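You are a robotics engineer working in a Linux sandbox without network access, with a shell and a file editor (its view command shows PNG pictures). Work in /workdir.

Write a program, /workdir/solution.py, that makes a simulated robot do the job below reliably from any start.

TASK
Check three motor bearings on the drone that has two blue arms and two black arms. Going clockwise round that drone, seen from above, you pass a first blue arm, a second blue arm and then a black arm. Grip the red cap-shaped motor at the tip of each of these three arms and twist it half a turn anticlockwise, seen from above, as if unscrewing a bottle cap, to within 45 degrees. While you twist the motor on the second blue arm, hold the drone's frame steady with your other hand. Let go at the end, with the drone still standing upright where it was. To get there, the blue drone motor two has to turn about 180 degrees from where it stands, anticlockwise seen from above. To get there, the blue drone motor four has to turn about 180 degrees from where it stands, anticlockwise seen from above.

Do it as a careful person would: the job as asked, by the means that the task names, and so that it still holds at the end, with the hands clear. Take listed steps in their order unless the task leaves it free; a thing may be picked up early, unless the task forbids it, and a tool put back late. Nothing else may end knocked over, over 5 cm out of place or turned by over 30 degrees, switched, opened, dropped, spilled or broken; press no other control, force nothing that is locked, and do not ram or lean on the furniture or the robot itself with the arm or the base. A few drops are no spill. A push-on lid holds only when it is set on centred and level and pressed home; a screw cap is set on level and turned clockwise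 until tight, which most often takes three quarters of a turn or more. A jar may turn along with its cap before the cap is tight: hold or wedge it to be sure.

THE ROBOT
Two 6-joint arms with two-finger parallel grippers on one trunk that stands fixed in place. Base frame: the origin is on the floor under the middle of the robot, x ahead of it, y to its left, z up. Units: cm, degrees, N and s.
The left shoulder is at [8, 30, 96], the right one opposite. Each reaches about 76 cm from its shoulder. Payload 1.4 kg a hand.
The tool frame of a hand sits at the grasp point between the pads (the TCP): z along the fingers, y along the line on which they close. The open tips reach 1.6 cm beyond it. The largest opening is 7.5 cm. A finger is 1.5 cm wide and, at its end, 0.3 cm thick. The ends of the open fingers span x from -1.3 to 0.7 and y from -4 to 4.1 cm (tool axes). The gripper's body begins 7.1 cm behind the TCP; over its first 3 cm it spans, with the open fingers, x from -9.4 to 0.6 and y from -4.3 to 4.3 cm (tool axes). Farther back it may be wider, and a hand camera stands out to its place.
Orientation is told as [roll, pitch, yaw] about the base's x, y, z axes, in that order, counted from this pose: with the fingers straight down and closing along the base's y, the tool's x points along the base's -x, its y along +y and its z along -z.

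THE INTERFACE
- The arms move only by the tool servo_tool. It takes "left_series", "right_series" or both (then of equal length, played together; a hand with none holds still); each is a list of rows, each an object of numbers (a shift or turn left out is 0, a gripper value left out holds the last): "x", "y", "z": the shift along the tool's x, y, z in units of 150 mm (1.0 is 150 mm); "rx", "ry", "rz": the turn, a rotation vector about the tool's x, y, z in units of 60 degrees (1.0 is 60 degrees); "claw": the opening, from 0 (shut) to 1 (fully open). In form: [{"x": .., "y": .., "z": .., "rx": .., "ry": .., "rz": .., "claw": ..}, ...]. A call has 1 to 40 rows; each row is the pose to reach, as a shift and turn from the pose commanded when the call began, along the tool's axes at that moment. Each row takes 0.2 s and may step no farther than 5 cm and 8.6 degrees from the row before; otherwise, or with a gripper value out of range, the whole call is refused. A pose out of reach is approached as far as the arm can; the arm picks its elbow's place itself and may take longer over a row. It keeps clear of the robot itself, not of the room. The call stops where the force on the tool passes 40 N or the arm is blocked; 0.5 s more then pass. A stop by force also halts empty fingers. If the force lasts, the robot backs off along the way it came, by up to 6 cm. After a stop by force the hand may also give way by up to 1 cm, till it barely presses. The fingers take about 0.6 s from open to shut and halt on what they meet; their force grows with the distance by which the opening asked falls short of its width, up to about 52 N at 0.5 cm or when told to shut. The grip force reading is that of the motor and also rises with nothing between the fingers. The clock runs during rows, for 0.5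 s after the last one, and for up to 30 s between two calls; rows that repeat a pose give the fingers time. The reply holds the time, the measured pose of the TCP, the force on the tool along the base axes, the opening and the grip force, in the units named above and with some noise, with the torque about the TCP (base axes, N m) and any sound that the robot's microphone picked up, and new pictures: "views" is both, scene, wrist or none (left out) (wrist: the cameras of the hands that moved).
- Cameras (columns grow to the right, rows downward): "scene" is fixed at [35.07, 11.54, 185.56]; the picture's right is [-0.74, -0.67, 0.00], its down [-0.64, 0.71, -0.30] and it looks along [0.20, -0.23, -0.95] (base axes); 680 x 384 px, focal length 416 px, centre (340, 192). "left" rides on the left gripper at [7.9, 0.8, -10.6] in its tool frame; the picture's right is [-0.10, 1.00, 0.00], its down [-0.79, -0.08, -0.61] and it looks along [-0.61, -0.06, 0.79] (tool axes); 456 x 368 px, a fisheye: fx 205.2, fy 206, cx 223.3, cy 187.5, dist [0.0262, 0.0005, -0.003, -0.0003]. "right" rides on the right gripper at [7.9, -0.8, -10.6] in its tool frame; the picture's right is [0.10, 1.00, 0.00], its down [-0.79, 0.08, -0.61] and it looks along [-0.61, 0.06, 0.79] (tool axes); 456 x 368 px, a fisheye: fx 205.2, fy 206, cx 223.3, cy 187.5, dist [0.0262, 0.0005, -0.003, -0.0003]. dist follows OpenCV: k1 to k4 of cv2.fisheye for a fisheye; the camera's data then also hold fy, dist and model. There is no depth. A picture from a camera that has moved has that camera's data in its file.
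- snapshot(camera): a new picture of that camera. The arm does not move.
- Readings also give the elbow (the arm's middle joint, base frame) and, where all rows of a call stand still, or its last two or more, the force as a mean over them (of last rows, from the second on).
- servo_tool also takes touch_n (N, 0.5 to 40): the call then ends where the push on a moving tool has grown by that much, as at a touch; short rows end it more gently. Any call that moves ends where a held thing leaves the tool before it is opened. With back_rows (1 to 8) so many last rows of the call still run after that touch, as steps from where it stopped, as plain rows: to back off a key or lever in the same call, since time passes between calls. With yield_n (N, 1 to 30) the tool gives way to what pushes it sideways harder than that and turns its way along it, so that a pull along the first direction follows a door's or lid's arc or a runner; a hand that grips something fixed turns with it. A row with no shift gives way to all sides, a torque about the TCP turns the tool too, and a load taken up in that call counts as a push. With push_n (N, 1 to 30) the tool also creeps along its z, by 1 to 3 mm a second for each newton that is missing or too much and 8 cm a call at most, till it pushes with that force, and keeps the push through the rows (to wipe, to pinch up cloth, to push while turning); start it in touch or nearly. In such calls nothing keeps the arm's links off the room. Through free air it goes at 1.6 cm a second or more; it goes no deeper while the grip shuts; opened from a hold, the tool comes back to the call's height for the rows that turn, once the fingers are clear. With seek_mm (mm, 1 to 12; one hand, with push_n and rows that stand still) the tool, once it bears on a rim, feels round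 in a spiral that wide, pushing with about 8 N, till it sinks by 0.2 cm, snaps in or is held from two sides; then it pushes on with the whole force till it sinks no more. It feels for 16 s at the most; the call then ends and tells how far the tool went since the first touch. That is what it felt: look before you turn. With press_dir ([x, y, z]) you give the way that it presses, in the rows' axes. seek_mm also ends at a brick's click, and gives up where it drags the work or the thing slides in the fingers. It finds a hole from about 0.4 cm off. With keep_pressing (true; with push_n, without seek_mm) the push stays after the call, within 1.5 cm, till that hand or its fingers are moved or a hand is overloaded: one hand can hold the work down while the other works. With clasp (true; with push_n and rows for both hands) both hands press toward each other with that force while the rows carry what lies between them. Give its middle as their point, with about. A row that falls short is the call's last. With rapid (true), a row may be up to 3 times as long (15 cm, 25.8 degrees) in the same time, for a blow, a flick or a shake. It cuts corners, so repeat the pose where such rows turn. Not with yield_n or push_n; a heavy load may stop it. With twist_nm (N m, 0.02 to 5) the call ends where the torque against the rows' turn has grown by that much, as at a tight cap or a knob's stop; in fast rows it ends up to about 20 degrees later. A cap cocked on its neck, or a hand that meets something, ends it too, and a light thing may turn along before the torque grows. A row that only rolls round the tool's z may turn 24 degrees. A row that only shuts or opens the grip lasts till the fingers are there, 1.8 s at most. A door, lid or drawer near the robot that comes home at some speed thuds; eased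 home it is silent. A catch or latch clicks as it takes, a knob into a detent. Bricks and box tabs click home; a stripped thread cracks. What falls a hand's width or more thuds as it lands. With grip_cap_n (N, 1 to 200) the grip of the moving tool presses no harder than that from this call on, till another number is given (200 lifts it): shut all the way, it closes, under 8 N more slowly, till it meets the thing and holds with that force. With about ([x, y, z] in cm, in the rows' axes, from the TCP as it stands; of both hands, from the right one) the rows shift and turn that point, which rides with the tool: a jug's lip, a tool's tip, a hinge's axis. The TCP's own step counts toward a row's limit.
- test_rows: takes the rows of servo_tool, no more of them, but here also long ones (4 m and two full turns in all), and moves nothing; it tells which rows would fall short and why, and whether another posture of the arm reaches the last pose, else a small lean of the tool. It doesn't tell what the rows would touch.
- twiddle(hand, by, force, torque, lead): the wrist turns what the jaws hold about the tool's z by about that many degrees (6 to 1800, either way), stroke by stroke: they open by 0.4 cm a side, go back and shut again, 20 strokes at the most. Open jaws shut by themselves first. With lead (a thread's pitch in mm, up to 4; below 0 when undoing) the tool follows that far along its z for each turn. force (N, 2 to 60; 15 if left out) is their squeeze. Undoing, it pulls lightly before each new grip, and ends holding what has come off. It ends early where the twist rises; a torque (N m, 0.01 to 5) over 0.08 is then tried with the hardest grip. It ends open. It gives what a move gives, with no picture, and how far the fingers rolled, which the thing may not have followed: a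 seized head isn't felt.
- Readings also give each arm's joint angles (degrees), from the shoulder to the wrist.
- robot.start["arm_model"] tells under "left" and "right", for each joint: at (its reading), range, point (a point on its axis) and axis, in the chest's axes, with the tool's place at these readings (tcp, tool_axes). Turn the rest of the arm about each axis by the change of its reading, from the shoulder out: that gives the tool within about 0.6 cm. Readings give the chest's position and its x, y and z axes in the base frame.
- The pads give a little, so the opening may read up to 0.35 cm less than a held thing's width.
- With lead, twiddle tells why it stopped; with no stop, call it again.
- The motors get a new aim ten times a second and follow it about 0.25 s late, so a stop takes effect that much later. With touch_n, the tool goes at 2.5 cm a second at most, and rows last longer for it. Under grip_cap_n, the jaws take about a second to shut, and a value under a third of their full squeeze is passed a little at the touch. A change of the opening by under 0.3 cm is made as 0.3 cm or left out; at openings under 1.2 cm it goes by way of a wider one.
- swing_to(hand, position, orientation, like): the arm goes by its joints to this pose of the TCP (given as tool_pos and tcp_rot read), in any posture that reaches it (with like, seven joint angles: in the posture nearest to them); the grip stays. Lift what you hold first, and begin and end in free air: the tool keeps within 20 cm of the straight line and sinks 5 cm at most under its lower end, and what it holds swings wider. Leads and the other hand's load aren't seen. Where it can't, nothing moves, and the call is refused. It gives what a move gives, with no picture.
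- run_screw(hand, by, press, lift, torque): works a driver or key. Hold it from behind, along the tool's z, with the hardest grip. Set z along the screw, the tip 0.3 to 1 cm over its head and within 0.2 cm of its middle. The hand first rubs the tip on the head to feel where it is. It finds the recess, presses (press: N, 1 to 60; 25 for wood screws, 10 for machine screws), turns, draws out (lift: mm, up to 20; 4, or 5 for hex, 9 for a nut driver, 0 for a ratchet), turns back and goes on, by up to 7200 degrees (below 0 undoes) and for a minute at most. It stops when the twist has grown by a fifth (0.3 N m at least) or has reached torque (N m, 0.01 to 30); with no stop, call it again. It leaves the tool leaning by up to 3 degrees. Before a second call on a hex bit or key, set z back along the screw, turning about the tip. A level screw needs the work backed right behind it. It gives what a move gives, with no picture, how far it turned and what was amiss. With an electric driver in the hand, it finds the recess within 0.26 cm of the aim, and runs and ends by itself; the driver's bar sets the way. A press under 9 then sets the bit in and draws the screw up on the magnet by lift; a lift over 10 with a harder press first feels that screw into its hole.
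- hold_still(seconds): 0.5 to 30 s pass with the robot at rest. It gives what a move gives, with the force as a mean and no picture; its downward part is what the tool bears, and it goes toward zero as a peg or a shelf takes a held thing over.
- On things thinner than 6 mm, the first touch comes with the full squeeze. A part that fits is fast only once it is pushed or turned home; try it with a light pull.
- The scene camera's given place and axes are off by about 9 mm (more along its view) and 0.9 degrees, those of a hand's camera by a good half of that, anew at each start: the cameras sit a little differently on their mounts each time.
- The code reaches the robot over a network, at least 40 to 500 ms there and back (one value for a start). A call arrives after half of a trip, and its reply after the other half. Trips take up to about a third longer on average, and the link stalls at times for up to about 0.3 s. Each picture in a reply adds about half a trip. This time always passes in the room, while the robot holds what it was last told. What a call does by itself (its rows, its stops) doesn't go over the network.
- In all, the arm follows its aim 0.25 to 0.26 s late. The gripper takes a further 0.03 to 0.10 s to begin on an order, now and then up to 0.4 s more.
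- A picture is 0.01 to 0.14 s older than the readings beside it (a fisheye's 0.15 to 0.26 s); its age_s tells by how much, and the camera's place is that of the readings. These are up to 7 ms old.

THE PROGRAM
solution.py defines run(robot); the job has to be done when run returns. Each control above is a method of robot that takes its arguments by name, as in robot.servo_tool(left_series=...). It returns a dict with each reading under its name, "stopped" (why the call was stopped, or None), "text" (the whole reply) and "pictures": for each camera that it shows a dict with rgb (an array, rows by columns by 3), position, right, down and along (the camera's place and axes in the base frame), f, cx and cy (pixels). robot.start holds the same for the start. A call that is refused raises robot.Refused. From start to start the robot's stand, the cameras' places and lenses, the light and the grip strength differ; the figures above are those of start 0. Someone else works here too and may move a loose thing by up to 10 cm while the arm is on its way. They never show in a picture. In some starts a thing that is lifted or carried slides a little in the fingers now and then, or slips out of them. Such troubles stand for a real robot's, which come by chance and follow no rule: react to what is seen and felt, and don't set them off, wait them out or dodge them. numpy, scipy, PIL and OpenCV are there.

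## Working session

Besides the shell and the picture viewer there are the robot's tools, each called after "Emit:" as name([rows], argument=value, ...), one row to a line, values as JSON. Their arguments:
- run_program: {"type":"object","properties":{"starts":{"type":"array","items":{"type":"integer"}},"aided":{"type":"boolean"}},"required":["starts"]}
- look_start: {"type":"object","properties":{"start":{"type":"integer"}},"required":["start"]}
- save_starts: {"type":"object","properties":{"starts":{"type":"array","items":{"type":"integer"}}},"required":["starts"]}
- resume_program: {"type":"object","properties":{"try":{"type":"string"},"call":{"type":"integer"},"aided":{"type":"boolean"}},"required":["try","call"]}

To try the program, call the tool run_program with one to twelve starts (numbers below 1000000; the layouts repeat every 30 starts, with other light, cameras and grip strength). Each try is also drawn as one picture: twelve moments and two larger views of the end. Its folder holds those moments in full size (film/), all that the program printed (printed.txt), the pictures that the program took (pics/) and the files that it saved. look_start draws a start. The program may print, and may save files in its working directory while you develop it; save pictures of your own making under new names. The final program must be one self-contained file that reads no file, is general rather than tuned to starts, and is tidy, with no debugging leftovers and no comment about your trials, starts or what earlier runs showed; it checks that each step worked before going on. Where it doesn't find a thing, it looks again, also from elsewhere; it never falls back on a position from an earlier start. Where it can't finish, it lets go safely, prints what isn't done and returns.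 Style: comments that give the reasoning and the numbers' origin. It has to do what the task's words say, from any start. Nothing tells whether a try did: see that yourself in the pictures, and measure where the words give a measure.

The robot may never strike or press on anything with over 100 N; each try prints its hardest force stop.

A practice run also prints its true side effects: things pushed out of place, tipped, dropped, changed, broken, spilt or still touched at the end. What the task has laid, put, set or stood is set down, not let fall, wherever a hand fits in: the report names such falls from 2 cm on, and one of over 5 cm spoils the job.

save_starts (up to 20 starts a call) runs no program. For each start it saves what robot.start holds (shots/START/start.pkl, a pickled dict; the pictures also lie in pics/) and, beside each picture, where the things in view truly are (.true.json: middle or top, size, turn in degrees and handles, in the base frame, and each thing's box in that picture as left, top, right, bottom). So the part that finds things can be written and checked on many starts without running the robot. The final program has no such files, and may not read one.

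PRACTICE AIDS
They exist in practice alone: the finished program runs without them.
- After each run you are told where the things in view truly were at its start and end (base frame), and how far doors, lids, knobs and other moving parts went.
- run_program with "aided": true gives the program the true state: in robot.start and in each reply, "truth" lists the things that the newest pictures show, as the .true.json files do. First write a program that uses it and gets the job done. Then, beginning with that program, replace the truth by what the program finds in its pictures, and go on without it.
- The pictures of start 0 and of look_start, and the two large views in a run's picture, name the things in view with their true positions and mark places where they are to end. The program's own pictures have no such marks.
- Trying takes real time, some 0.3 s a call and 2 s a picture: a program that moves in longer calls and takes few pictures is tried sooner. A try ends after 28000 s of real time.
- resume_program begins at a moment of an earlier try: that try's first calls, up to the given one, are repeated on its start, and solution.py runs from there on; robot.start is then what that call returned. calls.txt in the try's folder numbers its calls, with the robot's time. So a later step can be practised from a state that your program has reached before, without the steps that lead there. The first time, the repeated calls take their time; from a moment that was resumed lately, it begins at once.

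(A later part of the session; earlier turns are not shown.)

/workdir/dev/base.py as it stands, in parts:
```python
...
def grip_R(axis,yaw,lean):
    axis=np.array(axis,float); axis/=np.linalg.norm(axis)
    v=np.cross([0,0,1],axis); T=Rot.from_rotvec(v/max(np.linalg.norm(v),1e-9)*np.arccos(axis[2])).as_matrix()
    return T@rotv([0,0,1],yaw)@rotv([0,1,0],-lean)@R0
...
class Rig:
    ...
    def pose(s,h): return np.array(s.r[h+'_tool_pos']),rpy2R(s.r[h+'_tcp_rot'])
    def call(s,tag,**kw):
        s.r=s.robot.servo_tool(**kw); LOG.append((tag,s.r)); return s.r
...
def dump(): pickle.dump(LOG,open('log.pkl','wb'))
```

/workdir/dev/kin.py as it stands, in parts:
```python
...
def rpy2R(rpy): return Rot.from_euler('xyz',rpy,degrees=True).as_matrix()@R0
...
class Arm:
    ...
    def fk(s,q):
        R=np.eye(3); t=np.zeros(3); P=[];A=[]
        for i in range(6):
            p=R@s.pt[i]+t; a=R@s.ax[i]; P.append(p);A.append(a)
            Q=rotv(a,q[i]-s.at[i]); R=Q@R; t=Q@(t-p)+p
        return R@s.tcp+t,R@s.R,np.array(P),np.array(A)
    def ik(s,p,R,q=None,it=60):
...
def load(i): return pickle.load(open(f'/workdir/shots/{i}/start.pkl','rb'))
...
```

View /workdir/pics/a.png

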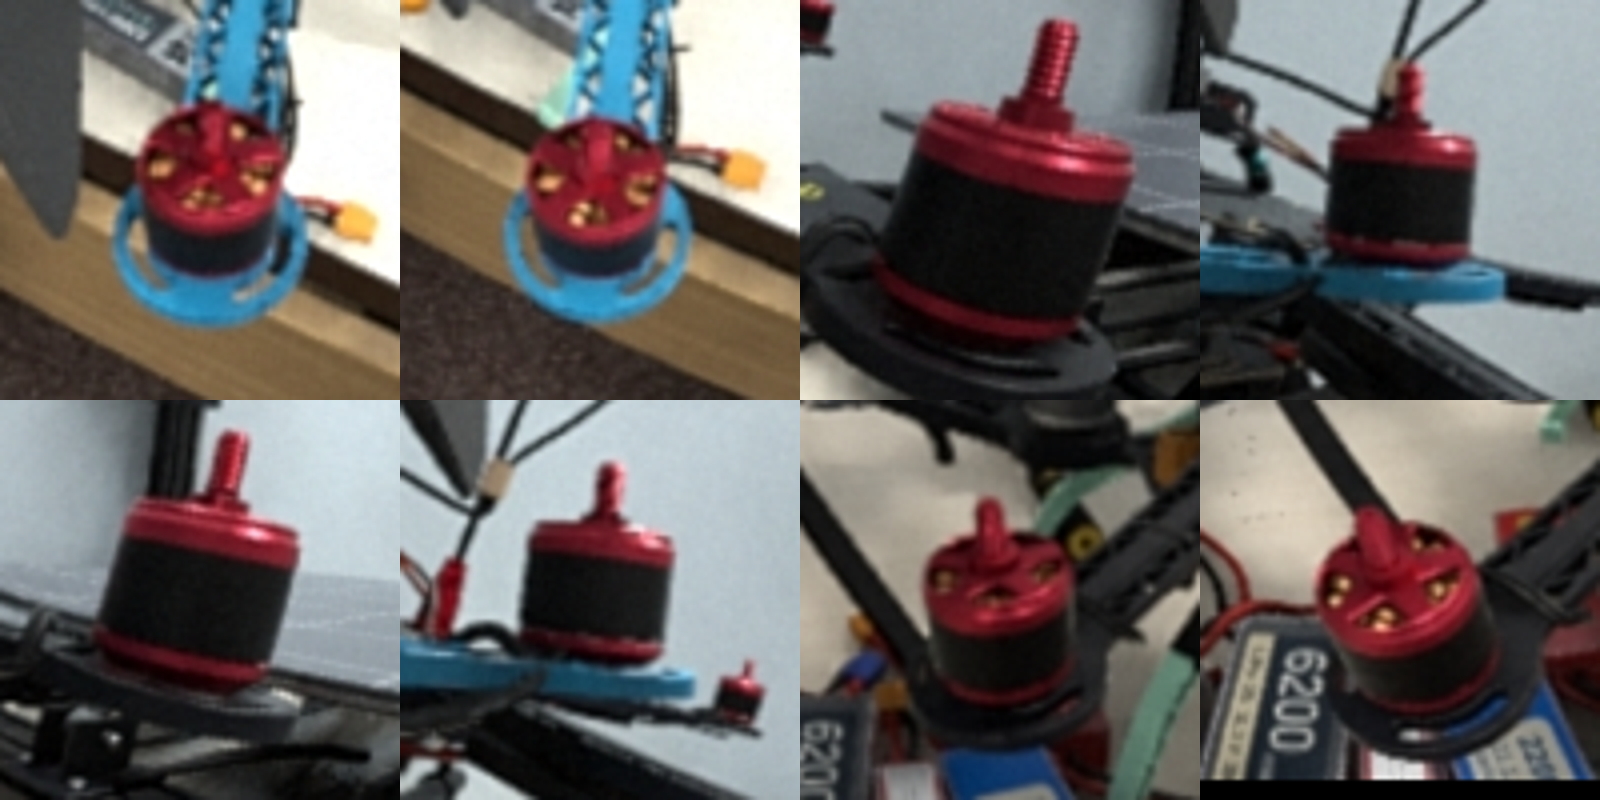

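View /workdir/pics/b.png

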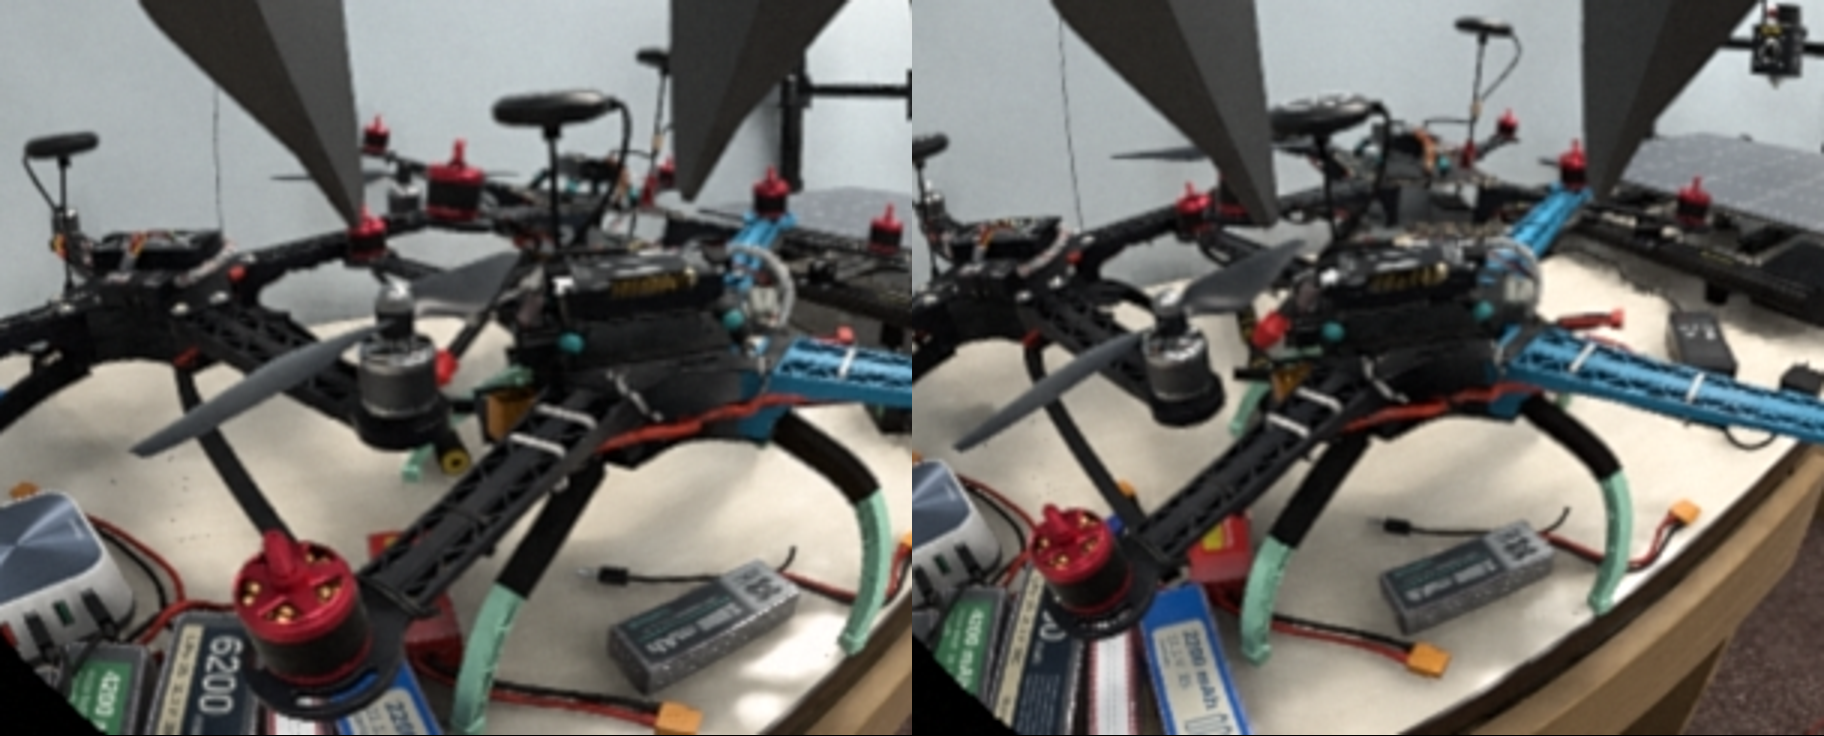

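```bash
cd /workdir/dev; cat > chk.py <<'EOF'
from kin import *
import sys
np.set_printoptions(precision=2,suppress=True,linewidth=200)
L=pickle.load(open('../runs/003_start0/log.pkl','rb'))
s=L[0][1]; A={h:Arm(s,h) for h in('left','right')}
def proj(c,P):
    v=np.array([c['right'],c['down'],c['along']])@(np.array(P)-c['position'])
    th=np.arctan2(np.hypot(v[0],v[1]),v[2]); k=c['dist']; td=th*(1+k[0]*th**2+k[1]*th**4+k[2]*th**6+k[3]*th**8)
    r=np.hypot(v[0],v[1]); return np.array([c['cx']+c['f']*td*v[0]/r,c['cy']+c['fy']*td*v[1]/r])
for tag,r in L[1:-1]:
    for h,c in r['pictures'].items():
        q=np.array(r[h+'_joint angles'])[J]; p,R,_,_=A[h].fk(q)
        Rm=rpy2R(r[h+'_tcp_rot']); pm=np.array(r[h+'_tool_pos'])
        print(h,p-pm,np.degrees(Rot.from_matrix(R@Rm.T).as_rotvec()),'cam',Rm.T@(c['position']-pm),[(t['name'][-4:],proj(c,t['centre']),t.get('box')) for t in r['truth'] if 'blue drone motor' in t['name']][:3] if 0 else '')
print(L[6][1]['truth'][:3])
c=s['pictures']['scene']
def unp(c,u,v,z):
    d=c['along']+c['right']*(u-c['cx'])/c['f']+c['down']*(v-c['cy'])/c['f']; return c['position']+d*(z-c['position'][2])/d[2]
Z=lambda u,v:(130+u/4,60+v/4)
for n,u,v,z in [('m2',482,803,88.5),('m1',953,628,91.1),('m4',705,183,93),('prop tip',413,808,92.2),('prop hub',435,625,93.2),('gps',470,437,99.5),('blk arm root',552,585,88),('blk tie',540,622,87.5),('blue root',675,525,89.5),('blue4 root',640,425,90),('m3',262,340,90.5)]: print(n,unp(c,*Z(u,v),z))
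EOF
python3 chk.py
```

```text
right [-0.    0.03 -0.02] [-0.04 -0.01 -0.05] cam [  7.95  -0.69 -10.64] 
right [ 0.02 -0.05 -0.04] [ 0.01  0.05 -0.04] cam [  7.95  -0.77 -10.66] 
right [-0.01 -0.03 -0.03] [0.02 0.11 0.04] cam [  7.93  -0.74 -10.64] 
right [ 0.02 -0.01 -0.01] [-0.05 -0.1  -0.03] cam [  7.95  -0.74 -10.62] 
right [ 0.02  0.05 -0.04] [-0.02 -0.02 -0.01] cam [  7.97  -0.68 -10.63] 
right [ 0.03 -0.04  0.01] [-0.   -0.07 -0.09] cam [  7.94  -0.69 -10.65] 
right [ 0.    0.05 -0.07] [ 0.07 -0.02  0.09] cam [  7.96  -0.74 -10.64] 
right [-0.02 -0.06 -0.03] [ 0.07 -0.02 -0.02] cam [  7.98  -0.73 -10.64] 
right [ 0.01 -0.01 -0.04] [0.02 0.02 0.01] cam [  7.93  -0.75 -10.67] 
right [-0.01 -0.01 -0.05] [0.03 0.03 0.07] cam [  7.97  -0.73 -10.63] 
left [ 0.    0.05 -0.02] [0.04 0.07 0.  ] cam [  7.9    0.81 -10.64] 
left [0.05 0.04 0.01] [ 0.03 -0.04  0.08] cam [  7.89   0.8  -10.63] 
left [0.01 0.02 0.01] [ 0.01 -0.03  0.01] cam [  7.89   0.81 -10.66] 
left [ 0.01 -0.01 -0.02] [-0.02 -0.01  0.1 ] cam [  7.88   0.78 -10.63] 
left [ 0.05  0.03 -0.  ] [-0.02 -0.07  0.05] cam [  7.91   0.8  -10.63] 
left [-0.02 -0.03 -0.07] [0.05 0.05 0.02] cam [  7.92   0.79 -10.63] 
[{'name': 'blue-armed drone', 'centre': [69.4, -2.8, 88.0], 'size': [41.7, 49.3, 24.0], 'yaw': -90.0, 'tilt': 0, 'foot_top_z': [76.0, 100.0]}, {'name': 'blue drone motor one', 'centre': [46.7, -10.1, 90.8], 'moves': 'turns', 'axis': [-0.02, 0.11, 0.99], 'pivot': [46.8, -10.3, 89.3], 'now': -0.0, 'shut_open': [0.0, 360.0]}, {'name': 'blue drone motor two', 'centre': [61.0, 16.2, 88.2], 'moves': 'turns', 'axis': [-0.02, 0.11, 0.99], 'pivot': [61.1, 16.0, 86.7], 'now': 0.0, 'shut_open': [0.0, 360.0]}]
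m2 [60.01 14.97 88.5 ]
m1 [ 46.22 -10.68  91.1 ]
m4 [ 76.25 -21.52  93.  ]
prop tip [61.72 17.62 92.2 ]
prop hub [68.08  9.51 93.2 ]
gps [72.15  0.94 99.5 ]
blk arm root [66.47  2.89 88.  ]
blk tie [65.52  4.99 87.5 ]
blue root [63.13 -4.64 89.5 ]
blue4 root [69.05 -7.78 90.  ]
m3 [90.27  4.   90.5 ]
```

```bash
cd /workdir; python3 -c "
from PIL import Image
W=Image.new('RGB',(1800,1080))
for j in range(12):
    h='right' if j<6 else 'left'
    W.paste(Image.open(f'shots/{j}/pics/000_{h}.png').crop((78,130,378,310)).resize((450,270),Image.BICUBIC),((j%4)*450,(j//4)*270))
for j,f in enumerate(['014_right','012_right','021_left','020_left']):
    W.paste(Image.open(f'runs/003_start0/pics/{f}.png').crop((78,130,378,310)).resize((450,270),Image.BICUBIC),(j*450,810))
W.save('pics/a.png')
import pickle
for i in range(8):
    s=pickle.load(open(f'shots/{i}/start.pkl','rb'))
    for h in ['left','right']:
        c=s['pictures'][h]; print(i,h,c['f'],c['fy'],c['cx'],c['cy'],c['dist'],c['rgb'].shape,s[h+'_gripper_width'],c['rgb'].mean((0,1)).round())
"
```

```text
0 left 205.2 206.0 223.3 187.5 [ 0.0262  0.0005 -0.003  -0.0003] (368, 456, 3) 7.51 [124. 118. 109.]
0 right 205.2 206.0 223.3 187.5 [ 0.0262  0.0005 -0.003  -0.0003] (368, 456, 3) 7.51 [89. 82. 76.]
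1 left 205.2 206.0 223.3 187.5 [ 0.0262  0.0005 -0.003  -0.0003] (368, 456, 3) 7.5 [107. 103.  97.]
1 right 205.2 206.0 223.3 187.5 [ 0.0262  0.0005 -0.003  -0.0003] (368, 456, 3) 7.5 [77. 68. 63.]
2 left 205.2 206.0 223.3 187.5 [ 0.0262  0.0005 -0.003  -0.0003] (368, 456, 3) 7.49 [105.  95.  84.]
2 right 205.2 206.0 223.3 187.5 [ 0.0262  0.0005 -0.003  -0.0003] (368, 456, 3) 7.49 [72. 63. 58.]
3 left 205.2 206.0 223.3 187.5 [ 0.0262  0.0005 -0.003  -0.0003] (368, 456, 3) 7.5 [103.  98.  96.]
3 right 205.2 206.0 223.3 187.5 [ 0.0262  0.0005 -0.003  -0.0003] (368, 456, 3) 7.5 [97. 88. 89.]
4 left 205.2 206.0 223.3 187.5 [ 0.0262  0.0005 -0.003  -0.0003] (368, 456, 3) 7.5 [136. 127. 116.]
4 right 205.2 206.0 223.3 187.5 [ 0.0262  0.0005 -0.003  -0.0003] (368, 456, 3) 7.5 [79. 66. 58.]
5 left 205.2 206.0 223.3 187.5 [ 0.0262  0.0005 -0.003  -0.0003] (368, 456, 3) 7.5 [92. 90. 86.]
5 right 205.2 206.0 223.3 187.5 [ 0.0262  0.0005 -0.003  -0.0003] (368, 456, 3) 7.5 [82. 77. 71.]
6 left 205.2 206.0 223.3 187.5 [ 0.0262  0.0005 -0.003  -0.0003] (368, 456, 3) 7.5 [102. 100.  96.]
6 right 205.2 206.0 223.3 187.5 [ 0.0262  0.0005 -0.003  -0.0003] (368, 456, 3) 7.5 [84. 79. 74.]
7 left 205.2 206.0 223.3 187.5 [ 0.0262  0.0005 -0.003  -0.0003] (368, 456, 3) 7.5 [88. 88. 83.]
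7 right 205.2 206.0 223.3 187.5 [ 0.0262  0.0005 -0.003  -0.0003] (368, 456, 3) 7.5 [81. 68. 60.]
```

View /workdir/pics/a.png

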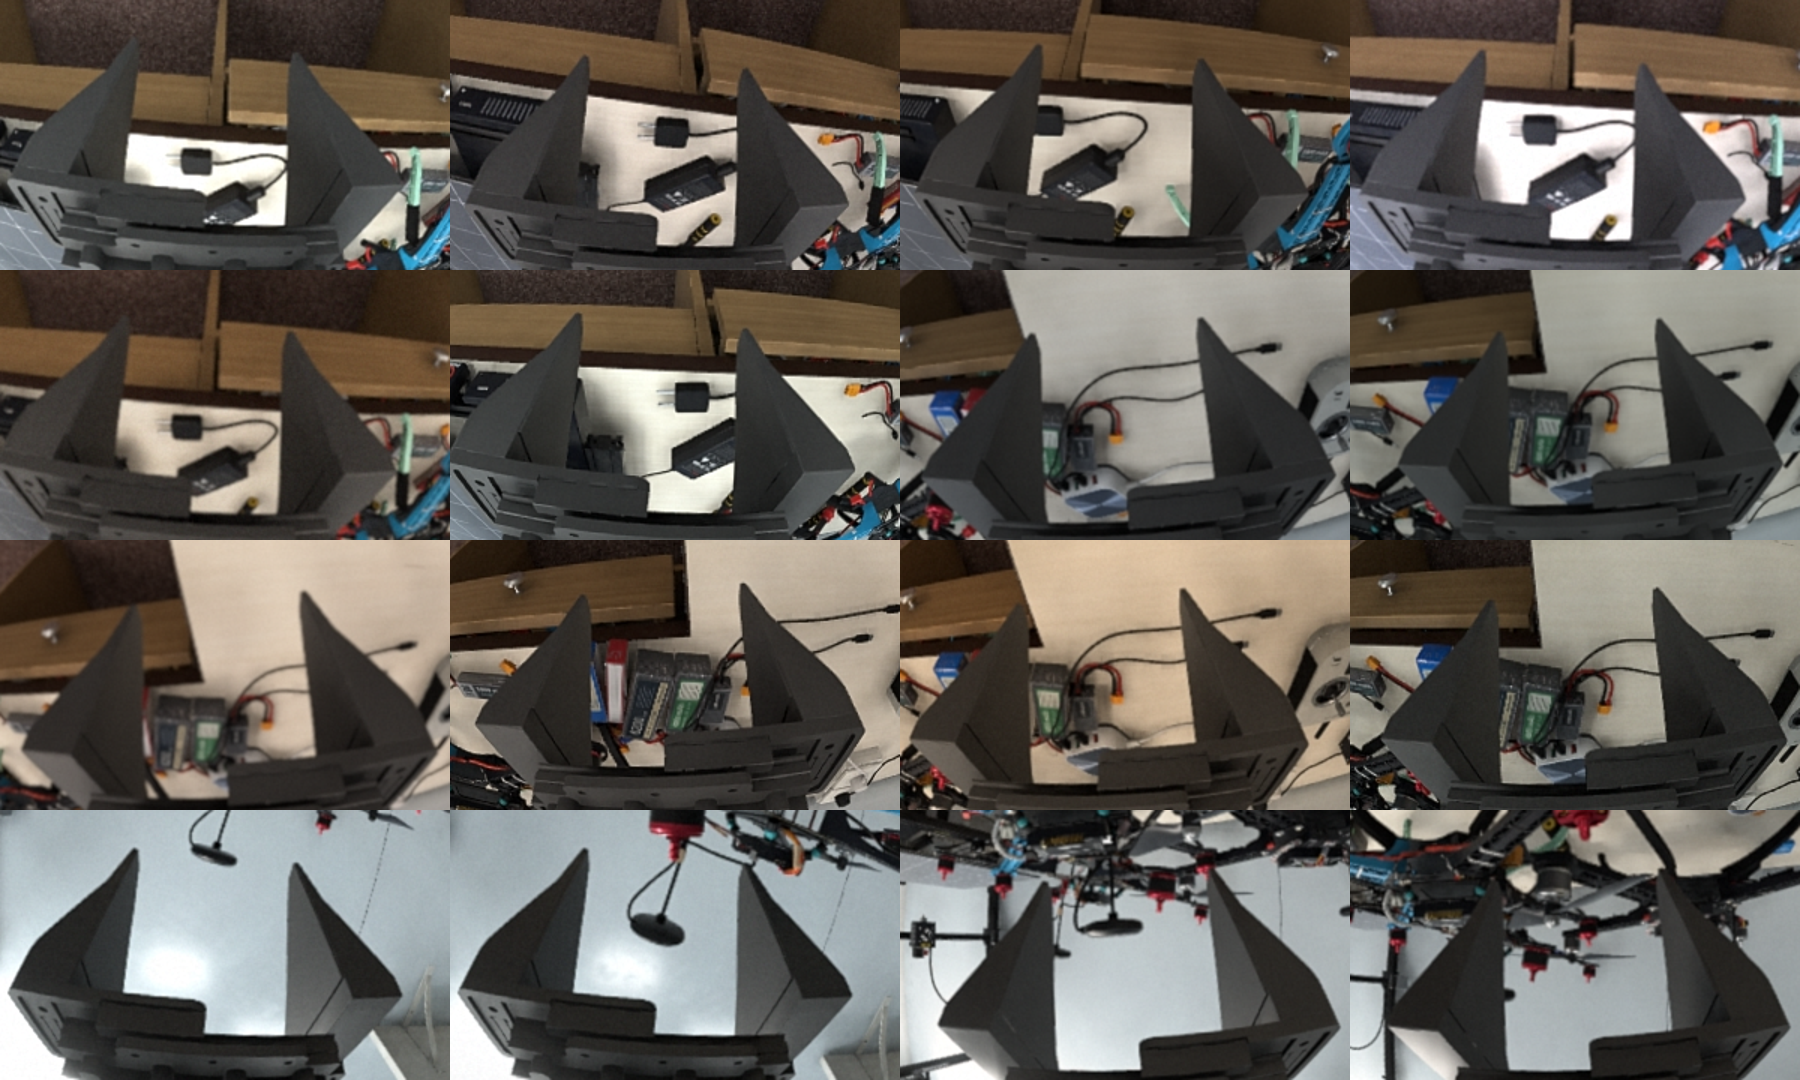

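```bash
cd /workdir/dev; cat > vis.py <<'EOF'
import numpy as np, cv2
from scipy.optimize import least_squares
from scipy.spatial.transform import Rotation as Rot
def unit(v): v=np.asarray(v,float); return v/np.linalg.norm(v,axis=-1,keepdims=True)
def camR(c): return np.array([c['right'],c['down'],c['along']]).T
def project(c,v):
    v=np.asarray(v,float); r=np.maximum(np.hypot(v[...,0],v[...,1]),1e-9)
    if 'dist' in c:
        th=np.arctan2(r,v[...,2]); k=c['dist']; s=th*(1+k[0]*th**2+k[1]*th**4+k[2]*th**6+k[3]*th**8)/r
    else: s=1/v[...,2]
    return np.stack([c['cx']+c['f']*s*v[...,0],c['cy']+c.get('fy',c['f'])*s*v[...,1]],-1)
def ray(c,uv):
    uv=np.asarray(uv,float); x=(uv[...,0]-c['cx'])/c['f']; y=(uv[...,1]-c['cy'])/c.get('fy',c['f'])
    if 'dist' not in c: return unit(np.stack([x,y,np.ones_like(x)],-1))
    td=np.maximum(np.hypot(x,y),1e-9); th=td.copy(); k=c['dist']
    for _ in range(6): th=td/(1+k[0]*th**2+k[1]*th**4+k[2]*th**6+k[3]*th**8)
    return np.stack([np.sin(th)*x/td,np.sin(th)*y/td,np.cos(th)],-1)
def redness(rgb):
    a=rgb.astype(np.float32); R,G,B=a[...,0],a[...,1],a[...,2]
    return np.clip(((R-G-np.maximum(G-B,0))/(R+25)-0.15)/0.3,0,1)
ANG=np.linspace(0,2*np.pi,28,endpoint=False)
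def parts(d):
    return [(d[0],d[1],d[2],1.),(1.4,d[2],d[3],0.),(1.4,d[3],d[4],1.),(d[5],d[4],d[6],1.),(d[7],d[6],d[8],1.)]
DIM=[1.35,-2.15,-1.7,-0.25,0.35,0.45,0.6,0.27,1.7]
def render(c,p,ax,box,dim=DIM,S=3):
    u0,v0,u1,v1=box; im=np.zeros(((v1-v0)*S,(u1-u0)*S),np.uint8); body=im.copy()
    e1=unit(np.cross(ax,p)); e2=np.cross(ax,e1); ring=np.outer(np.cos(ANG),e1)+np.outer(np.sin(ANG),e2); h=-p@ax
    for r,a,b,col in sorted(parts(dim),key=lambda t:-max(t[1]-h,h-t[2])):
        uv=project(c,np.r_[p+r*ring+a*ax,p+r*ring+b*ax]); uv=((uv-[u0,v0]+0.5)*S-0.5)*16
        hull=cv2.convexHull(uv.round().astype(np.int32))
        cv2.fillConvexPoly(im,hull,int(255*col),cv2.LINE_8,4); cv2.fillConvexPoly(body,hull,255,cv2.LINE_8,4)
    f=lambda a:cv2.resize(a,(u1-u0,v1-v0),interpolation=cv2.INTER_AREA).astype(np.float32)/255
    return f(im),f(body)
EOF
cat > dim.py <<'EOF'
from vis import *
from kin import *
from scipy.optimize import minimize
from PIL import Image
np.set_printoptions(precision=2,suppress=True,linewidth=200)
L=pickle.load(open('../runs/003_start0/log.pkl','rb'))
pics=[(h,c) for t,r in L[1:] for h,c in r['pictures'].items()]
V=[(2,(240,180),14),(3,(240,125),13),(7,(103,70),10),(7,(228,135),16),(8,(112,92),12),(8,(242,150),15),(12,(232,122),14),(13,(303,48),13)]
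W=[];obs=[]
for i,uv,d in V:
    c=pics[i][1]; ax=camR(c).T@unit([-0.02,0.11,0.99]); box=(uv[0]-45,max(uv[1]-55,0),uv[0]+45,max(uv[1]-55,0)+100)
    o=redness(c['rgb'])[box[1]:box[3],box[0]:box[2]]
    obs.append([c,ax,box,o,np.r_[uv,d,0,0]])
def model(c,ax,box,x,dim):
    p=ray(c,x[:2])*x[2]; e1=unit(np.cross(ax,p)); e2=np.cross(ax,e1); a=unit(ax+np.radians(x[3])*e1+np.radians(x[4])*e2)
    return render(c,p,a,box,dim,5)
def gn(f,x,st,n):
    for _ in range(n):
        r=f(x); Jm=np.array([(f(x+s)-f(x-s))/2 for s in np.diag(st)]).T
        x=x-st*np.clip(np.linalg.solve(Jm.T@Jm+1e-2*np.eye(len(x)),Jm.T@r),-4,4)
    return x
dim=np.array(DIM)
for it,sg in enumerate([3,2,1,1,1,1,1,1]):
    bl=lambda a:cv2.GaussianBlur(a,(0,0),sg).ravel()
    for O in obs:
        c,ax,box,o,x=O; O[4]=gn(lambda x:np.r_[bl(model(c,ax,box,x,dim)[0]-o),x[3:]*(1 if it<2 else 0.05)],x,np.array([.5,.5,.2,1,1]),5)
    if it>1:
        dim=gn(lambda d:np.concatenate([bl(model(c,ax,box,x,d)[0]-o) for c,ax,box,o,x in obs]+[[100*(d[3]+.25)]]),dim,np.full(9,.03),2); print(dim)
for c,ax,box,o,x in obs:
    print(x,c['position']+camR(c)@ray(c,x[:2])*x[2]); m=model(c,ax,box,x,dim)[0]
    W.append(np.r_[c['rgb'][box[1]:box[3],box[0]:box[2]],(np.dstack([o,m,m])*255).astype(np.uint8)])
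Image.fromarray(np.concatenate(W,1)).resize((720*2+360,500),Image.NEAREST).save('../pics/a.png')
EOF
python3 dim.py
```

```text
[ 1.33 -2.15 -1.69 -0.26  0.33  0.5   0.62  0.24  1.76]
[ 1.33 -2.14 -1.68 -0.26  0.33  0.51  0.62  0.24  1.76]
[ 1.34 -2.14 -1.68 -0.26  0.32  0.51  0.61  0.24  1.75]
[ 1.34 -2.13 -1.67 -0.26  0.32  0.51  0.61  0.24  1.75]
[ 1.34 -2.12 -1.67 -0.26  0.32  0.51  0.61  0.24  1.74]
[ 1.34 -2.12 -1.67 -0.26  0.31  0.51  0.61  0.24  1.74]
[236.71 181.66  16.72  -1.87  18.89] [47.2  -9.12 90.19]
[240.6  123.63  17.7   -3.56  13.72] [47.1  -9.08 90.03]
[ 98.07  75.9   11.8  -12.96  -2.53] [ 72.13 -28.91  91.85]
[228.43 141.74  17.32   0.63   8.36] [ 79.52 -21.15  95.02]
[108.41  95.67  14.29 -11.38  -3.24] [ 71.92 -29.19  91.81]
[240.99 151.8   17.31  -0.94   4.81] [ 79.41 -21.7   94.89]
[231.92 128.85  16.36   1.07   4.15] [62.06 16.11 89.26]
[305.3   47.35  15.9    0.44   4.19] [62.26 16.16 89.76]
```

View /workdir/pics/a.png

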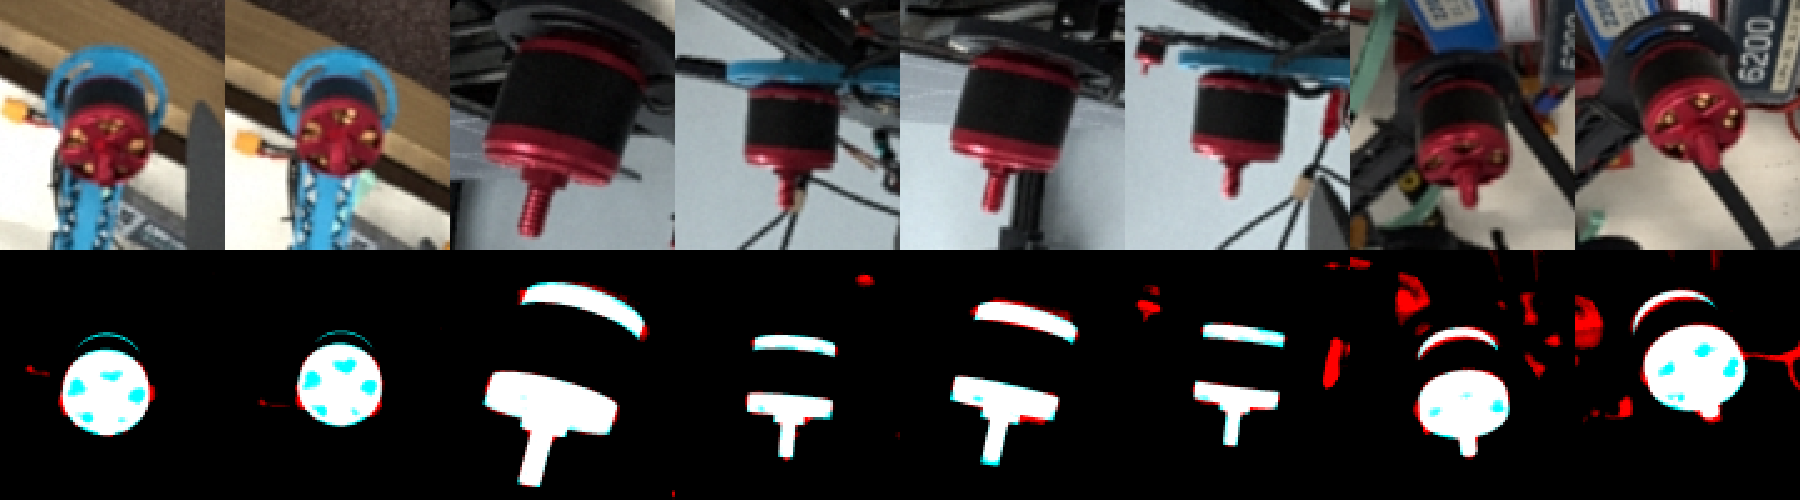

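```bash
cd /workdir; cat >> dev/base.py <<'EOF'
class Rig2(Rig):
    def __init__(s,robot):
        Rig.__init__(s,robot); s.cmd={h:s.pose(h) for h in('left','right')}
    def path(s,h,poses,claw=None,views='none',tag='',**kw):
        p0,Q=s.cmd[h]; rows=[]
        for p,R in poses:
            a=Q.T@(p-p0)/15; b=np.degrees(Rot.from_matrix(Q.T@R).as_rotvec())/60
            row=dict(x=a[0],y=a[1],z=a[2],rx=b[0],ry=b[1],rz=b[2])
            if claw is not None: row['claw']=claw
            rows.append({k:float(v) for k,v in row.items()})
        r=s.call(tag,**{h+'_series':rows},views=views,**kw); s.cmd[h]=poses[-1]; r['cmd']=(h,)+poses[-1]
        if r['stopped']: print('STOP',r['text'][:400])
        return r
    def go(s,h,p,R,step=3.,hold=1,**kw):
        p0,Q=s.cmd[h]; p=np.array(p,float); w=Rot.from_matrix(Q.T@R).as_rotvec()
        n=int(max(1,np.ceil(max(np.linalg.norm(p-p0)/step,np.degrees(np.linalg.norm(w))/(step*1.7)))))
        return s.path(h,[(p0+(p-p0)*k/n,Q@Rot.from_rotvec(w*k/n).as_matrix()) for k in list(range(1,n+1))+[n]*hold],**kw)
EOF
cat dev/base.py > solution.py; cat >> solution.py <<'EOF'
def run(robot):
    g=Rig2(robot); T={x['name']:x for x in robot.start['truth']}
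    m1,m2,m4=[np.array(T['blue drone motor '+n]['centre']) for n in('one','two','four')]
    ax=[-0.02,0.11,0.99]
    try:
        for h,m,y0,y1,lean in [('right',m4,-22,23,72),('left',m2,-10,35,60)]:
            s=1 if h=='left' else -1
            g.go(h,[45,30*s,108],grip_R([0,0,1],0,70),tag='up',views='wrist')
            for c in (0.6,0.35,0.0,0.7): g.go(h,*g.cmd[h],claw=c,hold=3,tag='claw',views='wrist')
            P=m+[-1,0,10]; R=grip_R(ax,y0,lean)
            g.go(h,P,R,tag='at')
            g.go(h,P,R,tag='wait',hold=8)
            for a in np.eye(3):
                for k in (.3,.6,.9,1.2,1.5,1.2,.9,.6,.3,0,-.3,-.6,-.9,-1.2,-1.5,-1,-.5,0):
                    g.go(h,P+a*k,R,tag='step',hold=0)
            for rep in range(2):
                for y in list(np.linspace(y0,y1,10)[1:])+list(np.linspace(y1,y0,10)[1:]):
                    g.go(h,P,grip_R(ax,y,lean),tag='yaw',hold=0)
            for y in (y1,y0,y1,y0): g.go(h,P,grip_R(ax,y,lean),tag='yawfast',hold=1,views='wrist')
            g.go(h,[45,30*s,108],grip_R([0,0,1],0,70),tag='up')
    finally: dump()
EOF
```

```text
(no output)
```

Emit:
run_program(starts=[0,1,2], aided=true)

```text
start 0: the program ran to its end; ended at 212 s after 204 calls; force stops 4, the hardest at 49 N; side effects: none; picture: runs/004_start0/film.png
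truly, at the start (base frame, cm): blue-armed drone middle [69.4, -2.8, 88.0], turned -90.0 degrees; blue drone motor one middle [46.7, -10.1, 90.8], turned to -0.0 degrees (shut 0.0, open 360.0); blue drone motor two middle [61.0, 16.2, 88.2], turned to 0.0 degrees (shut 0.0, open 360.0); blue drone motor four middle [77.7, -21.4, 92.7], turned to -0.0 degrees (shut 0.0, open 360.0); long usb cable middle [59.8, 33.1, 77.9]; two-pin plug middle [60.0, -32.7, 76.7], turned -86.0 degrees; adapter cord middle [60.0, -24.4, 76.6]; small battery red lead middle [61.5, 31.4, 76.4]; small battery black lead middle [61.9, 31.3, 76.5]; short usb cable middle [62.8, 32.3, 77.5]; slim battery middle [61.6, 17.9, 77.7], turned 168.0 degrees; long cable small plug middle [55.0, 48.9, 76.3], turned 0.0 degrees; green-label battery middle [64.8, 25.2, 77.5], turned 168.0 degrees; short cable small plug middle [59.0, 45.9, 76.3], turned 0.0 degrees; grey battery plug middle [58.3, -12.6, 76.4], turned -177.0 degrees; big battery middle [64.5, 20.6, 77.8], turned 162.0 degrees
truly, at the end (base frame, cm): blue-armed drone middle [69.4, -2.8, 88.0], turned -90.0 degrees; blue drone motor one middle [46.7, -10.1, 90.8], turned to -0.0 degrees (shut 0.0, open 360.0); blue drone motor two middle [61.0, 16.2, 88.2], turned to -0.0 degrees (shut 0.0, open 360.0); blue drone motor four middle [77.7, -21.4, 92.7], turned to -0.0 degrees (shut 0.0, open 360.0); skid drone motor three middle [70.9, -28.2, 90.1], turned to 0.0 degrees (shut 0.0, open 360.0); two-pin plug middle [60.0, -32.7, 76.7], turned -86.0 degrees; long usb cable middle [59.8, 33.1, 77.9]; adapter cord middle [60.0, -24.4, 76.6]; silver-nut propeller middle [69.4, 10.5, 92.2], turned -90.0 degrees; short usb cable middle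 [62.8, 32.3, 77.5]; small battery red lead middle [61.5, 31.4, 76.4]; small battery black lead middle [61.9, 31.3, 76.5]; black drone motor one middle [69.4, 10.5, 90.0], turned to -0.0 degrees (shut 0.0, open 360.0); slim battery middle [61.6, 17.9, 77.7], turned 168.0 degrees; green-label battery middle [64.8, 25.2, 77.5], turned 168.0 degrees; big battery middle [64.5, 20.6, 77.8], turned 162.0 degrees
truly, parts that move: blue drone motor one turns from 0 (shut) to 360 (open) degrees: -0 at the start, -0 to -0 on the way, -0 at the end; blue drone motor two turns from 0 (shut) to 360 (open) degrees: 0 at the start, 0 to 0 on the way, -0 at the end; blue drone motor four turns from 0 (shut) to 360 (open) degrees: -0 at the start, -0 to -0 on the way, -0 at the end; skid drone motor three turns from 0 (shut) to 360 (open) degrees: 0 at the start, 0 to 0 on the way, 0 at the end; skid drone motor one turns from 0 (shut) to 360 (open) degrees: 0 at the start, 0 to 0 on the way, 0 at the end; black drone motor one turns from 0 (shut) to 360 (open) degrees: -0 at the start, -0 to -0 on the way, -0 at the end
STOP t: 17.0
left_tool_pos: [39.76, 30.0, 88.58]
left_tcp_rot: [0.4, -0.2, -0.5]
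left_contact_force: [-0.1, -1.0, -0.1]
left_ft_torque: [0.02, -0.01, -0.02]
left_gripper_width: 7.51
left_grasp_force: 0.0
left_joint angles: [0.2, 26.7, 0.0, 93.1, 60.1, 90.4, -0.3]
left_elbow: [19.91, 29.91, 119.6]
right_tool_pos: [74.68, -22.22, 97.04]
right_tcp_rot: [-24.9, -66.7, 3.0]
right_contact_force: [2.0, -0.4, 
STOP t: 18.4
left_tool_pos: [39.76, 30.0, 88.58]
left_tcp_rot: [0.4, -0.2, -0.5]
left_contact_force: [-0.1, 0.2, 0.3]
left_ft_torque: [0.01, 0.02, -0.03]
left_gripper_width: 7.51
left_grasp_force: 0.0
left_joint angles: [0.2, 26.7, 0.0, 93.1, 60.1, 90.4, -0.3]
left_elbow: [19.91, 29.91, 119.6]
right_tool_pos: [73.97, -22.37, 93.73]
right_tcp_rot: [-26.9, -61.8, 4.9]
right_contact_force: [-3.4, -0.8, -4
STOP t: 20.2
left_tool_pos: [39.77, 30.0, 88.58]
left_tcp_rot: [0.4, -0.2, -0.5]
left_contact_force: [-0.2, 0.6, -0.3]
left_ft_torque: [0.0, -0.01, -0.05]
left_gripper_width: 7.51
left_grasp_force: 0.2
left_joint angles: [0.2, 26.7, 0.0, 93.1, 60.1, 90.4, -0.3]
left_elbow: [19.91, 29.91, 119.6]
right_tool_pos: [73.99, -22.65, 92.55]
right_tcp_rot: [-27.5, -60.9, 5.1]
right_contact_force: [2.0, 0.4, -3.
STOP t: 21.3
left_tool_pos: [39.77, 30.0, 88.58]
left_tcp_rot: [0.4, -0.2, -0.5]
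left_contact_force: [0.0, 0.3, 0.3]
left_ft_torque: [-0.01, -0.06, 0.01]
left_gripper_width: 7.51
left_grasp_force: 0.1
left_joint angles: [0.2, 26.7, 0.0, 93.1, 60.1, 90.4, -0.3]
left_elbow: [19.91, 29.91, 119.6]
right_tool_pos: [73.82, -22.6, 92.41]
right_tcp_rot: [-27.7, -60.2, 5.3]
right_contact_force: [9.8, 3.2, -1.7]

start 1: the program ran to its end; ended at 250 s after 204 calls; force stops 0; side effects: none; picture: runs/004_start1/film.png
truly, at the start (base frame, cm): blue-armed drone middle [64.4, 2.2, 88.0], turned -90.0 degrees; blue drone motor one middle [41.7, -5.1, 90.8], turned to -0.0 degrees (shut 0.0, open 360.0); blue drone motor two middle [56.0, 21.2, 88.2], turned to 0.0 degrees (shut 0.0, open 360.0); blue drone motor four middle [72.7, -16.4, 92.7], turned to -0.0 degrees (shut 0.0, open 360.0); two-pin plug middle [55.0, -27.7, 76.7], turned -86.0 degrees; long usb cable middle [54.8, 38.1, 77.9]; slim battery middle [56.6, 22.9, 77.7], turned 168.0 degrees; small battery red lead middle [56.5, 36.4, 76.4]; adapter cord middle [55.0, -19.4, 76.6]; small battery black lead middle [56.9, 36.3, 76.5]; short usb cable middle [57.8, 37.3, 77.5]; green-label battery middle [59.8, 30.2, 77.5], turned 168.0 degrees; big battery middle [59.5, 25.6, 77.8], turned 162.0 degrees; blue battery middle [57.0, 19.4, 77.3], turned 176.0 degrees; small battery middle [61.7, 33.7, 77.0], turned 174.0 degrees; small battery plug middle [60.5, 37.8, 76.4], turned -96.0 degrees
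truly, at the end (base frame, cm): blue-armed drone middle [64.4, 2.2, 88.0], turned -90.0 degrees; blue drone motor one middle [41.7, -5.1, 90.8], turned to -0.0 degrees (shut 0.0, open 360.0); blue drone motor two middle [56.0, 21.2, 88.2], turned to 0.0 degrees (shut 0.0, open 360.0); blue drone motor four middle [72.7, -16.4, 92.7], turned to -0.0 degrees (shut 0.0, open 360.0); skid drone motor three middle [65.9, -23.2, 90.1], turned to 0.0 degrees (shut 0.0, open 360.0); silver-nut propeller middle [64.4, 15.5, 92.2], turned -90.0 degrees; black drone motor one middle [64.4, 15.5, 90.0], turned to -0.0 degrees (shut 0.0, open 360.0); two-pin plug middle [55.0, -27.7, 76.7], turned -86.0 degrees; long usb cable middle [54.8, 38.1, 77.9]; slim battery middle [56.6, 22.9, 77.7], turned 168.0 degrees; adapter cord middle [55.0, -19.4, 76.6]; big battery middle [59.5, 25.6, 77.8], turned 162.0 degrees; short usb cable middle [57.8, 37.3, 77.5]; green-label battery middle [59.8, 30.2, 77.5], turned 168.0 degrees; small battery red lead middle [56.5, 36.4, 76.4]; small battery black lead middle [56.9, 36.3, 76.5]
truly, parts that move: blue drone motor one turns from 0 (shut) to 360 (open) degrees: -0 at the start, -0 to -0 on the way, -0 at the end; blue drone motor two turns from 0 (shut) to 360 (open) degrees: 0 at the start, 0 to 0 on the way, 0 at the end; blue drone motor four turns from 0 (shut) to 360 (open) degrees: -0 at the start, -0 to -0 on the way, -0 at the end; skid drone motor three turns from 0 (shut) to 360 (open) degrees: 0 at the start, 0 to 0 on the way, 0 at the end; black drone motor one turns from 0 (shut) to 360 (open) degrees: -0 at the start, -0 to -0 on the way, -0 at the end; skid drone motor one turns from 0 (shut) to 360 (open) degrees: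 0 at the start, 0 to 0 on the way, 0 at the end

start 2: the program ran to its end; ended at 222 s after 204 calls; force stops 0; side effects: none; picture: runs/004_start2/film.png
truly, at the start (base frame, cm): blue-armed drone middle [64.4, -7.8, 88.0], turned -90.0 degrees; blue drone motor one middle [41.7, -15.1, 90.8], turned to -0.0 degrees (shut 0.0, open 360.0); blue drone motor two middle [56.0, 11.2, 88.2], turned to 0.0 degrees (shut 0.0, open 360.0); blue drone motor four middle [72.7, -26.4, 92.7], turned to -0.0 degrees (shut 0.0, open 360.0); long usb cable middle [54.8, 28.1, 77.9]; adapter cord middle [55.0, -29.4, 76.6]; two-pin plug middle [55.0, -37.7, 76.7], turned -86.0 degrees; small battery red lead middle [56.5, 26.4, 76.4]; long cable small plug middle [50.0, 43.9, 76.3], turned 0.0 degrees; small battery black lead middle [56.9, 26.3, 76.5]; short usb cable middle [57.8, 27.3, 77.5]; short cable small plug middle [54.0, 40.9, 76.3], turned 0.0 degrees; grey battery plug middle [53.3, -17.6, 76.4], turned -177.0 degrees; small battery plug middle [60.5, 27.8, 76.4], turned -96.0 degrees; green-label battery middle [59.8, 20.2, 77.5], turned 168.0 degrees; small battery middle [61.7, 23.7, 77.0], turned 174.0 degrees
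truly, at the end (base frame, cm): blue-armed drone middle [64.4, -7.8, 88.0], turned -90.0 degrees; blue drone motor one middle [41.7, -15.1, 90.8], turned to -0.0 degrees (shut 0.0, open 360.0); blue drone motor two middle [56.0, 11.2, 88.2], turned to 0.0 degrees (shut 0.0, open 360.0); blue drone motor four middle [72.7, -26.4, 92.7], turned to -0.0 degrees (shut 0.0, open 360.0); skid drone motor three middle [65.9, -33.2, 90.1], turned to 0.0 degrees (shut 0.0, open 360.0); long usb cable middle [54.8, 28.1, 77.9]; short usb cable middle [57.8, 27.3, 77.5]; small battery red lead middle [56.5, 26.4, 76.4]; small battery black lead middle [56.9, 26.3, 76.5]; adapter cord middle [55.0, -29.4, 76.6]; short cable small plug middle [54.0, 40.9, 76.3], turned 0.0 degrees; two-pin plug middle [55.0, -37.7, 76.7], turned -86.0 degrees; small battery plug middle [60.5, 27.8, 76.4], turned -96.0 degrees; long cable small plug middle [50.0, 43.9, 76.3], turned 0.0 degrees; green-label battery middle [59.8, 20.2, 77.5], turned 168.0 degrees; silver-nut propeller middle [64.4, 5.5, 92.2], turned -90.0 degrees
truly, parts that move: blue drone motor one turns from 0 (shut) to 360 (open) degrees: -0 at the start, -0 to -0 on the way, -0 at the end; blue drone motor two turns from 0 (shut) to 360 (open) degrees: 0 at the start, 0 to 0 on the way, 0 at the end; blue drone motor four turns from 0 (shut) to 360 (open) degrees: -0 at the start, -0 to -0 on the way, -0 at the end; skid drone motor three turns from 0 (shut) to 360 (open) degrees: 0 at the start, 0 to 0 on the way, 0 at the end; skid drone motor one turns from 0 (shut) to 360 (open) degrees: 0 at the start, 0 to 0 on the way, 0 at the end; black drone motor one turns from 0 (shut) to 360 (open) degrees: -0 at the start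, -0 to -0 on the way, -0 at the end
```

```bash
cd /workdir/dev; cat > an1.py <<'EOF'
from kin import *
import sys
np.set_printoptions(precision=2,suppress=True,linewidth=200)
L=pickle.load(open(f'../runs/{sys.argv[1]}/log.pkl','rb'))
s=L[0][1]; A={h:Arm(s,h) for h in('left','right')}
for i,(tag,r) in list(enumerate(L))[int(sys.argv[2]):int(sys.argv[3])]:
    h,p,R=r['cmd']; q=np.array(r[h+'_joint angles'])[J]; qc,e=A[h].ik(p,R,q)
    extra=[l for l in r['text'].split('\n') if not l.startswith(('left_','right_','t:','chest'))]
    print(i,tag,r['t'],p,r[h+'_tool_pos']-p,'dq',(q-qc).round(1),'q',q.round(),r[h+'_contact_force'],r['stopped'] or '',' '.join(extra)[:int(sys.argv[4])])
EOF
python3 an1.py 004_start0 5 16 330; python3 an1.py 004_start0 15 17 0 >/dev/null
```

```text
5 claw 10.6 [ 45. -30. 108.] [ 0.07 -0.02 -0.17] dq [-0.1  0.4 -0.2  0.1 -0.1 -0. ] q [ -0. -20. 125.   6.  90.   0.] [-0.1, 0.0, -1.5]  right joints allow a turn about the tool's z of: [120.0, -120.0]
6 at 13.7 [ 76.7 -21.4 102.7] [-1.14 -0.6   1.64] dq [-0.6 -0.9 -2.   1.5 -1.4  0.2] q [ 14.  66.  20.  20. 125.   5.] [-8.4, -1.8, -0.7]  right hand out of reach, approached as far as the arm can: row 12 (row 12: the arm is stretched; short by 1.5 cm and 1.0 degrees) right joints allow a turn about the tool's z of: [10.0, 0.0]
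7 wait 16.1 [ 76.7 -21.4 102.7] [-1.55 -0.68 -1.86] dq [-0.5  0.3  0.   3.3 -1.4  0.2] q [ 14.  66.  24.  21. 125.   5.] [-33.1, -8.2, -10.1]  right joints allow a turn about the tool's z of: [110.0, 0.0]
8 step 17.0 [ 77.  -21.4 102.7] [-2.32 -0.82 -5.66] dq [-0.5  2.7  0.   6.4 -1.3  0.4] q [ 14.  68.  26.  22. 125.   5.] [2.0, -0.4, -2.3] stopped in row 1 (right hand): the force on the tool passed its limit at 40 N (the readings are from after the stop); the commanded pose is now the measured one right joints allow a turn about the tool's z of: [110.0, -10.0] stops so far: 1, the hardest at 40 N stopped in row 1 (right hand): the force on the tool passed its limit at 40 N (the readings are from after the stop); the commanded pose is now the measured one
9 step 18.4 [ 77.3 -21.4 102.7] [-3.33 -0.97 -8.97] dq [-0.4  4.6  0.   9.5 -1.1  0.5] q [ 14.  70.  26.  25. 125.   5.] [-3.4, -0.8, -4.7] stopped in row 1 (right hand): the force on the tool passed its limit at 40 N (the readings are from after the stop); the commanded pose is now the measured one right joints allow a turn about the tool's z of: [110.0, -20.0] stops so far: 2, the hardest at 40 N stopped in row 1 (right hand): the force on the tool passed its limit at 40 N (the readings are from after the stop); the commanded pose is now the measured one
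10 step 19.2 [ 77.6 -21.4 102.7] [-2.95 -0.91 -4.09] dq [-0.3  1.   0.   6.9 -1.   0.6] q [ 14.  66.  26.  22. 125.   5.] [-13.9, -4.0, -1.5]  right joints allow a turn about the tool's z of: [110.0, -10.0] stops so far: 2, the hardest at 40 N
11 step 20.2 [ 77.9 -21.4 102.7] [ -3.91  -1.25 -10.15] dq [-0.3  5.5  0.   9.9 -0.8  0.7] q [ 14.  71.  26.  25. 125.   5.] [2.0, 0.4, -3.2] stopped in row 1 (right hand): the force on the tool passed its limit at 49 N (the readings are from after the stop); the commanded pose is now the measured one right joints allow a turn about the tool's z of: [110.0, -10.0] stops so far: 3, the hardest at 49 N stopped in row 1 (right hand): the force on the tool passed its limit at 49 N (the readings are from after the stop); the commanded pose is now the measured one
12 step 21.3 [ 78.2 -21.4 102.7] [ -4.38  -1.2  -10.29] dq [-0.3  5.3  0.  11.  -0.6  0.8] q [ 14.  72.  25.  26. 125.   5.] [9.8, 3.2, -1.7] stopped in row 1 (right hand): the force on the tool passed its limit at 40 N (the readings are from after the stop); the commanded pose is now the measured one right joints allow a turn about the tool's z of: [110.0, -10.0] stops so far: 4, the hardest at 49 N stopped in row 1 (right hand): the force on the tool passed its limit at 40 N (the readings are from after the stop); the commanded pose is now the measured one
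13 step 22.3 [ 77.9 -21.4 102.7] [-4.28 -1.2  -9.67] dq [-0.2  4.6 -0.  11.5 -0.5  1. ] q [ 14.  69.  29.  24. 125.   5.] [15.7, 3.4, -0.5]  right joints allow a turn about the tool's z of: [110.0, -20.0] stops so far: 4, the hardest at 49 N
14 step 23.1 [ 77.6 -21.4 102.7] [-4.15 -1.23 -9.12] dq [-0.3 -0.7 10.7  4.5 -1.   0.5] q [ 14.  67.  33.  22. 125.   5.] [14.6, 3.9, 1.9]  right joints allow a turn about the tool's z of: [110.0, -120.0] stops so far: 4, the hardest at 49 N
15 step 24.0 [ 77.3 -21.4 102.7] [-4.18 -1.24 -9.19] dq [ -0.4 -12.1  34.   -7.1  -1.1   0.5] q [ 14.  65.  36.  21. 125.   5.] [13.2, 3.6, 0.4]  right joints allow a turn about the tool's z of: [110.0, -120.0] stops so far: 4, the hardest at 49 N
```

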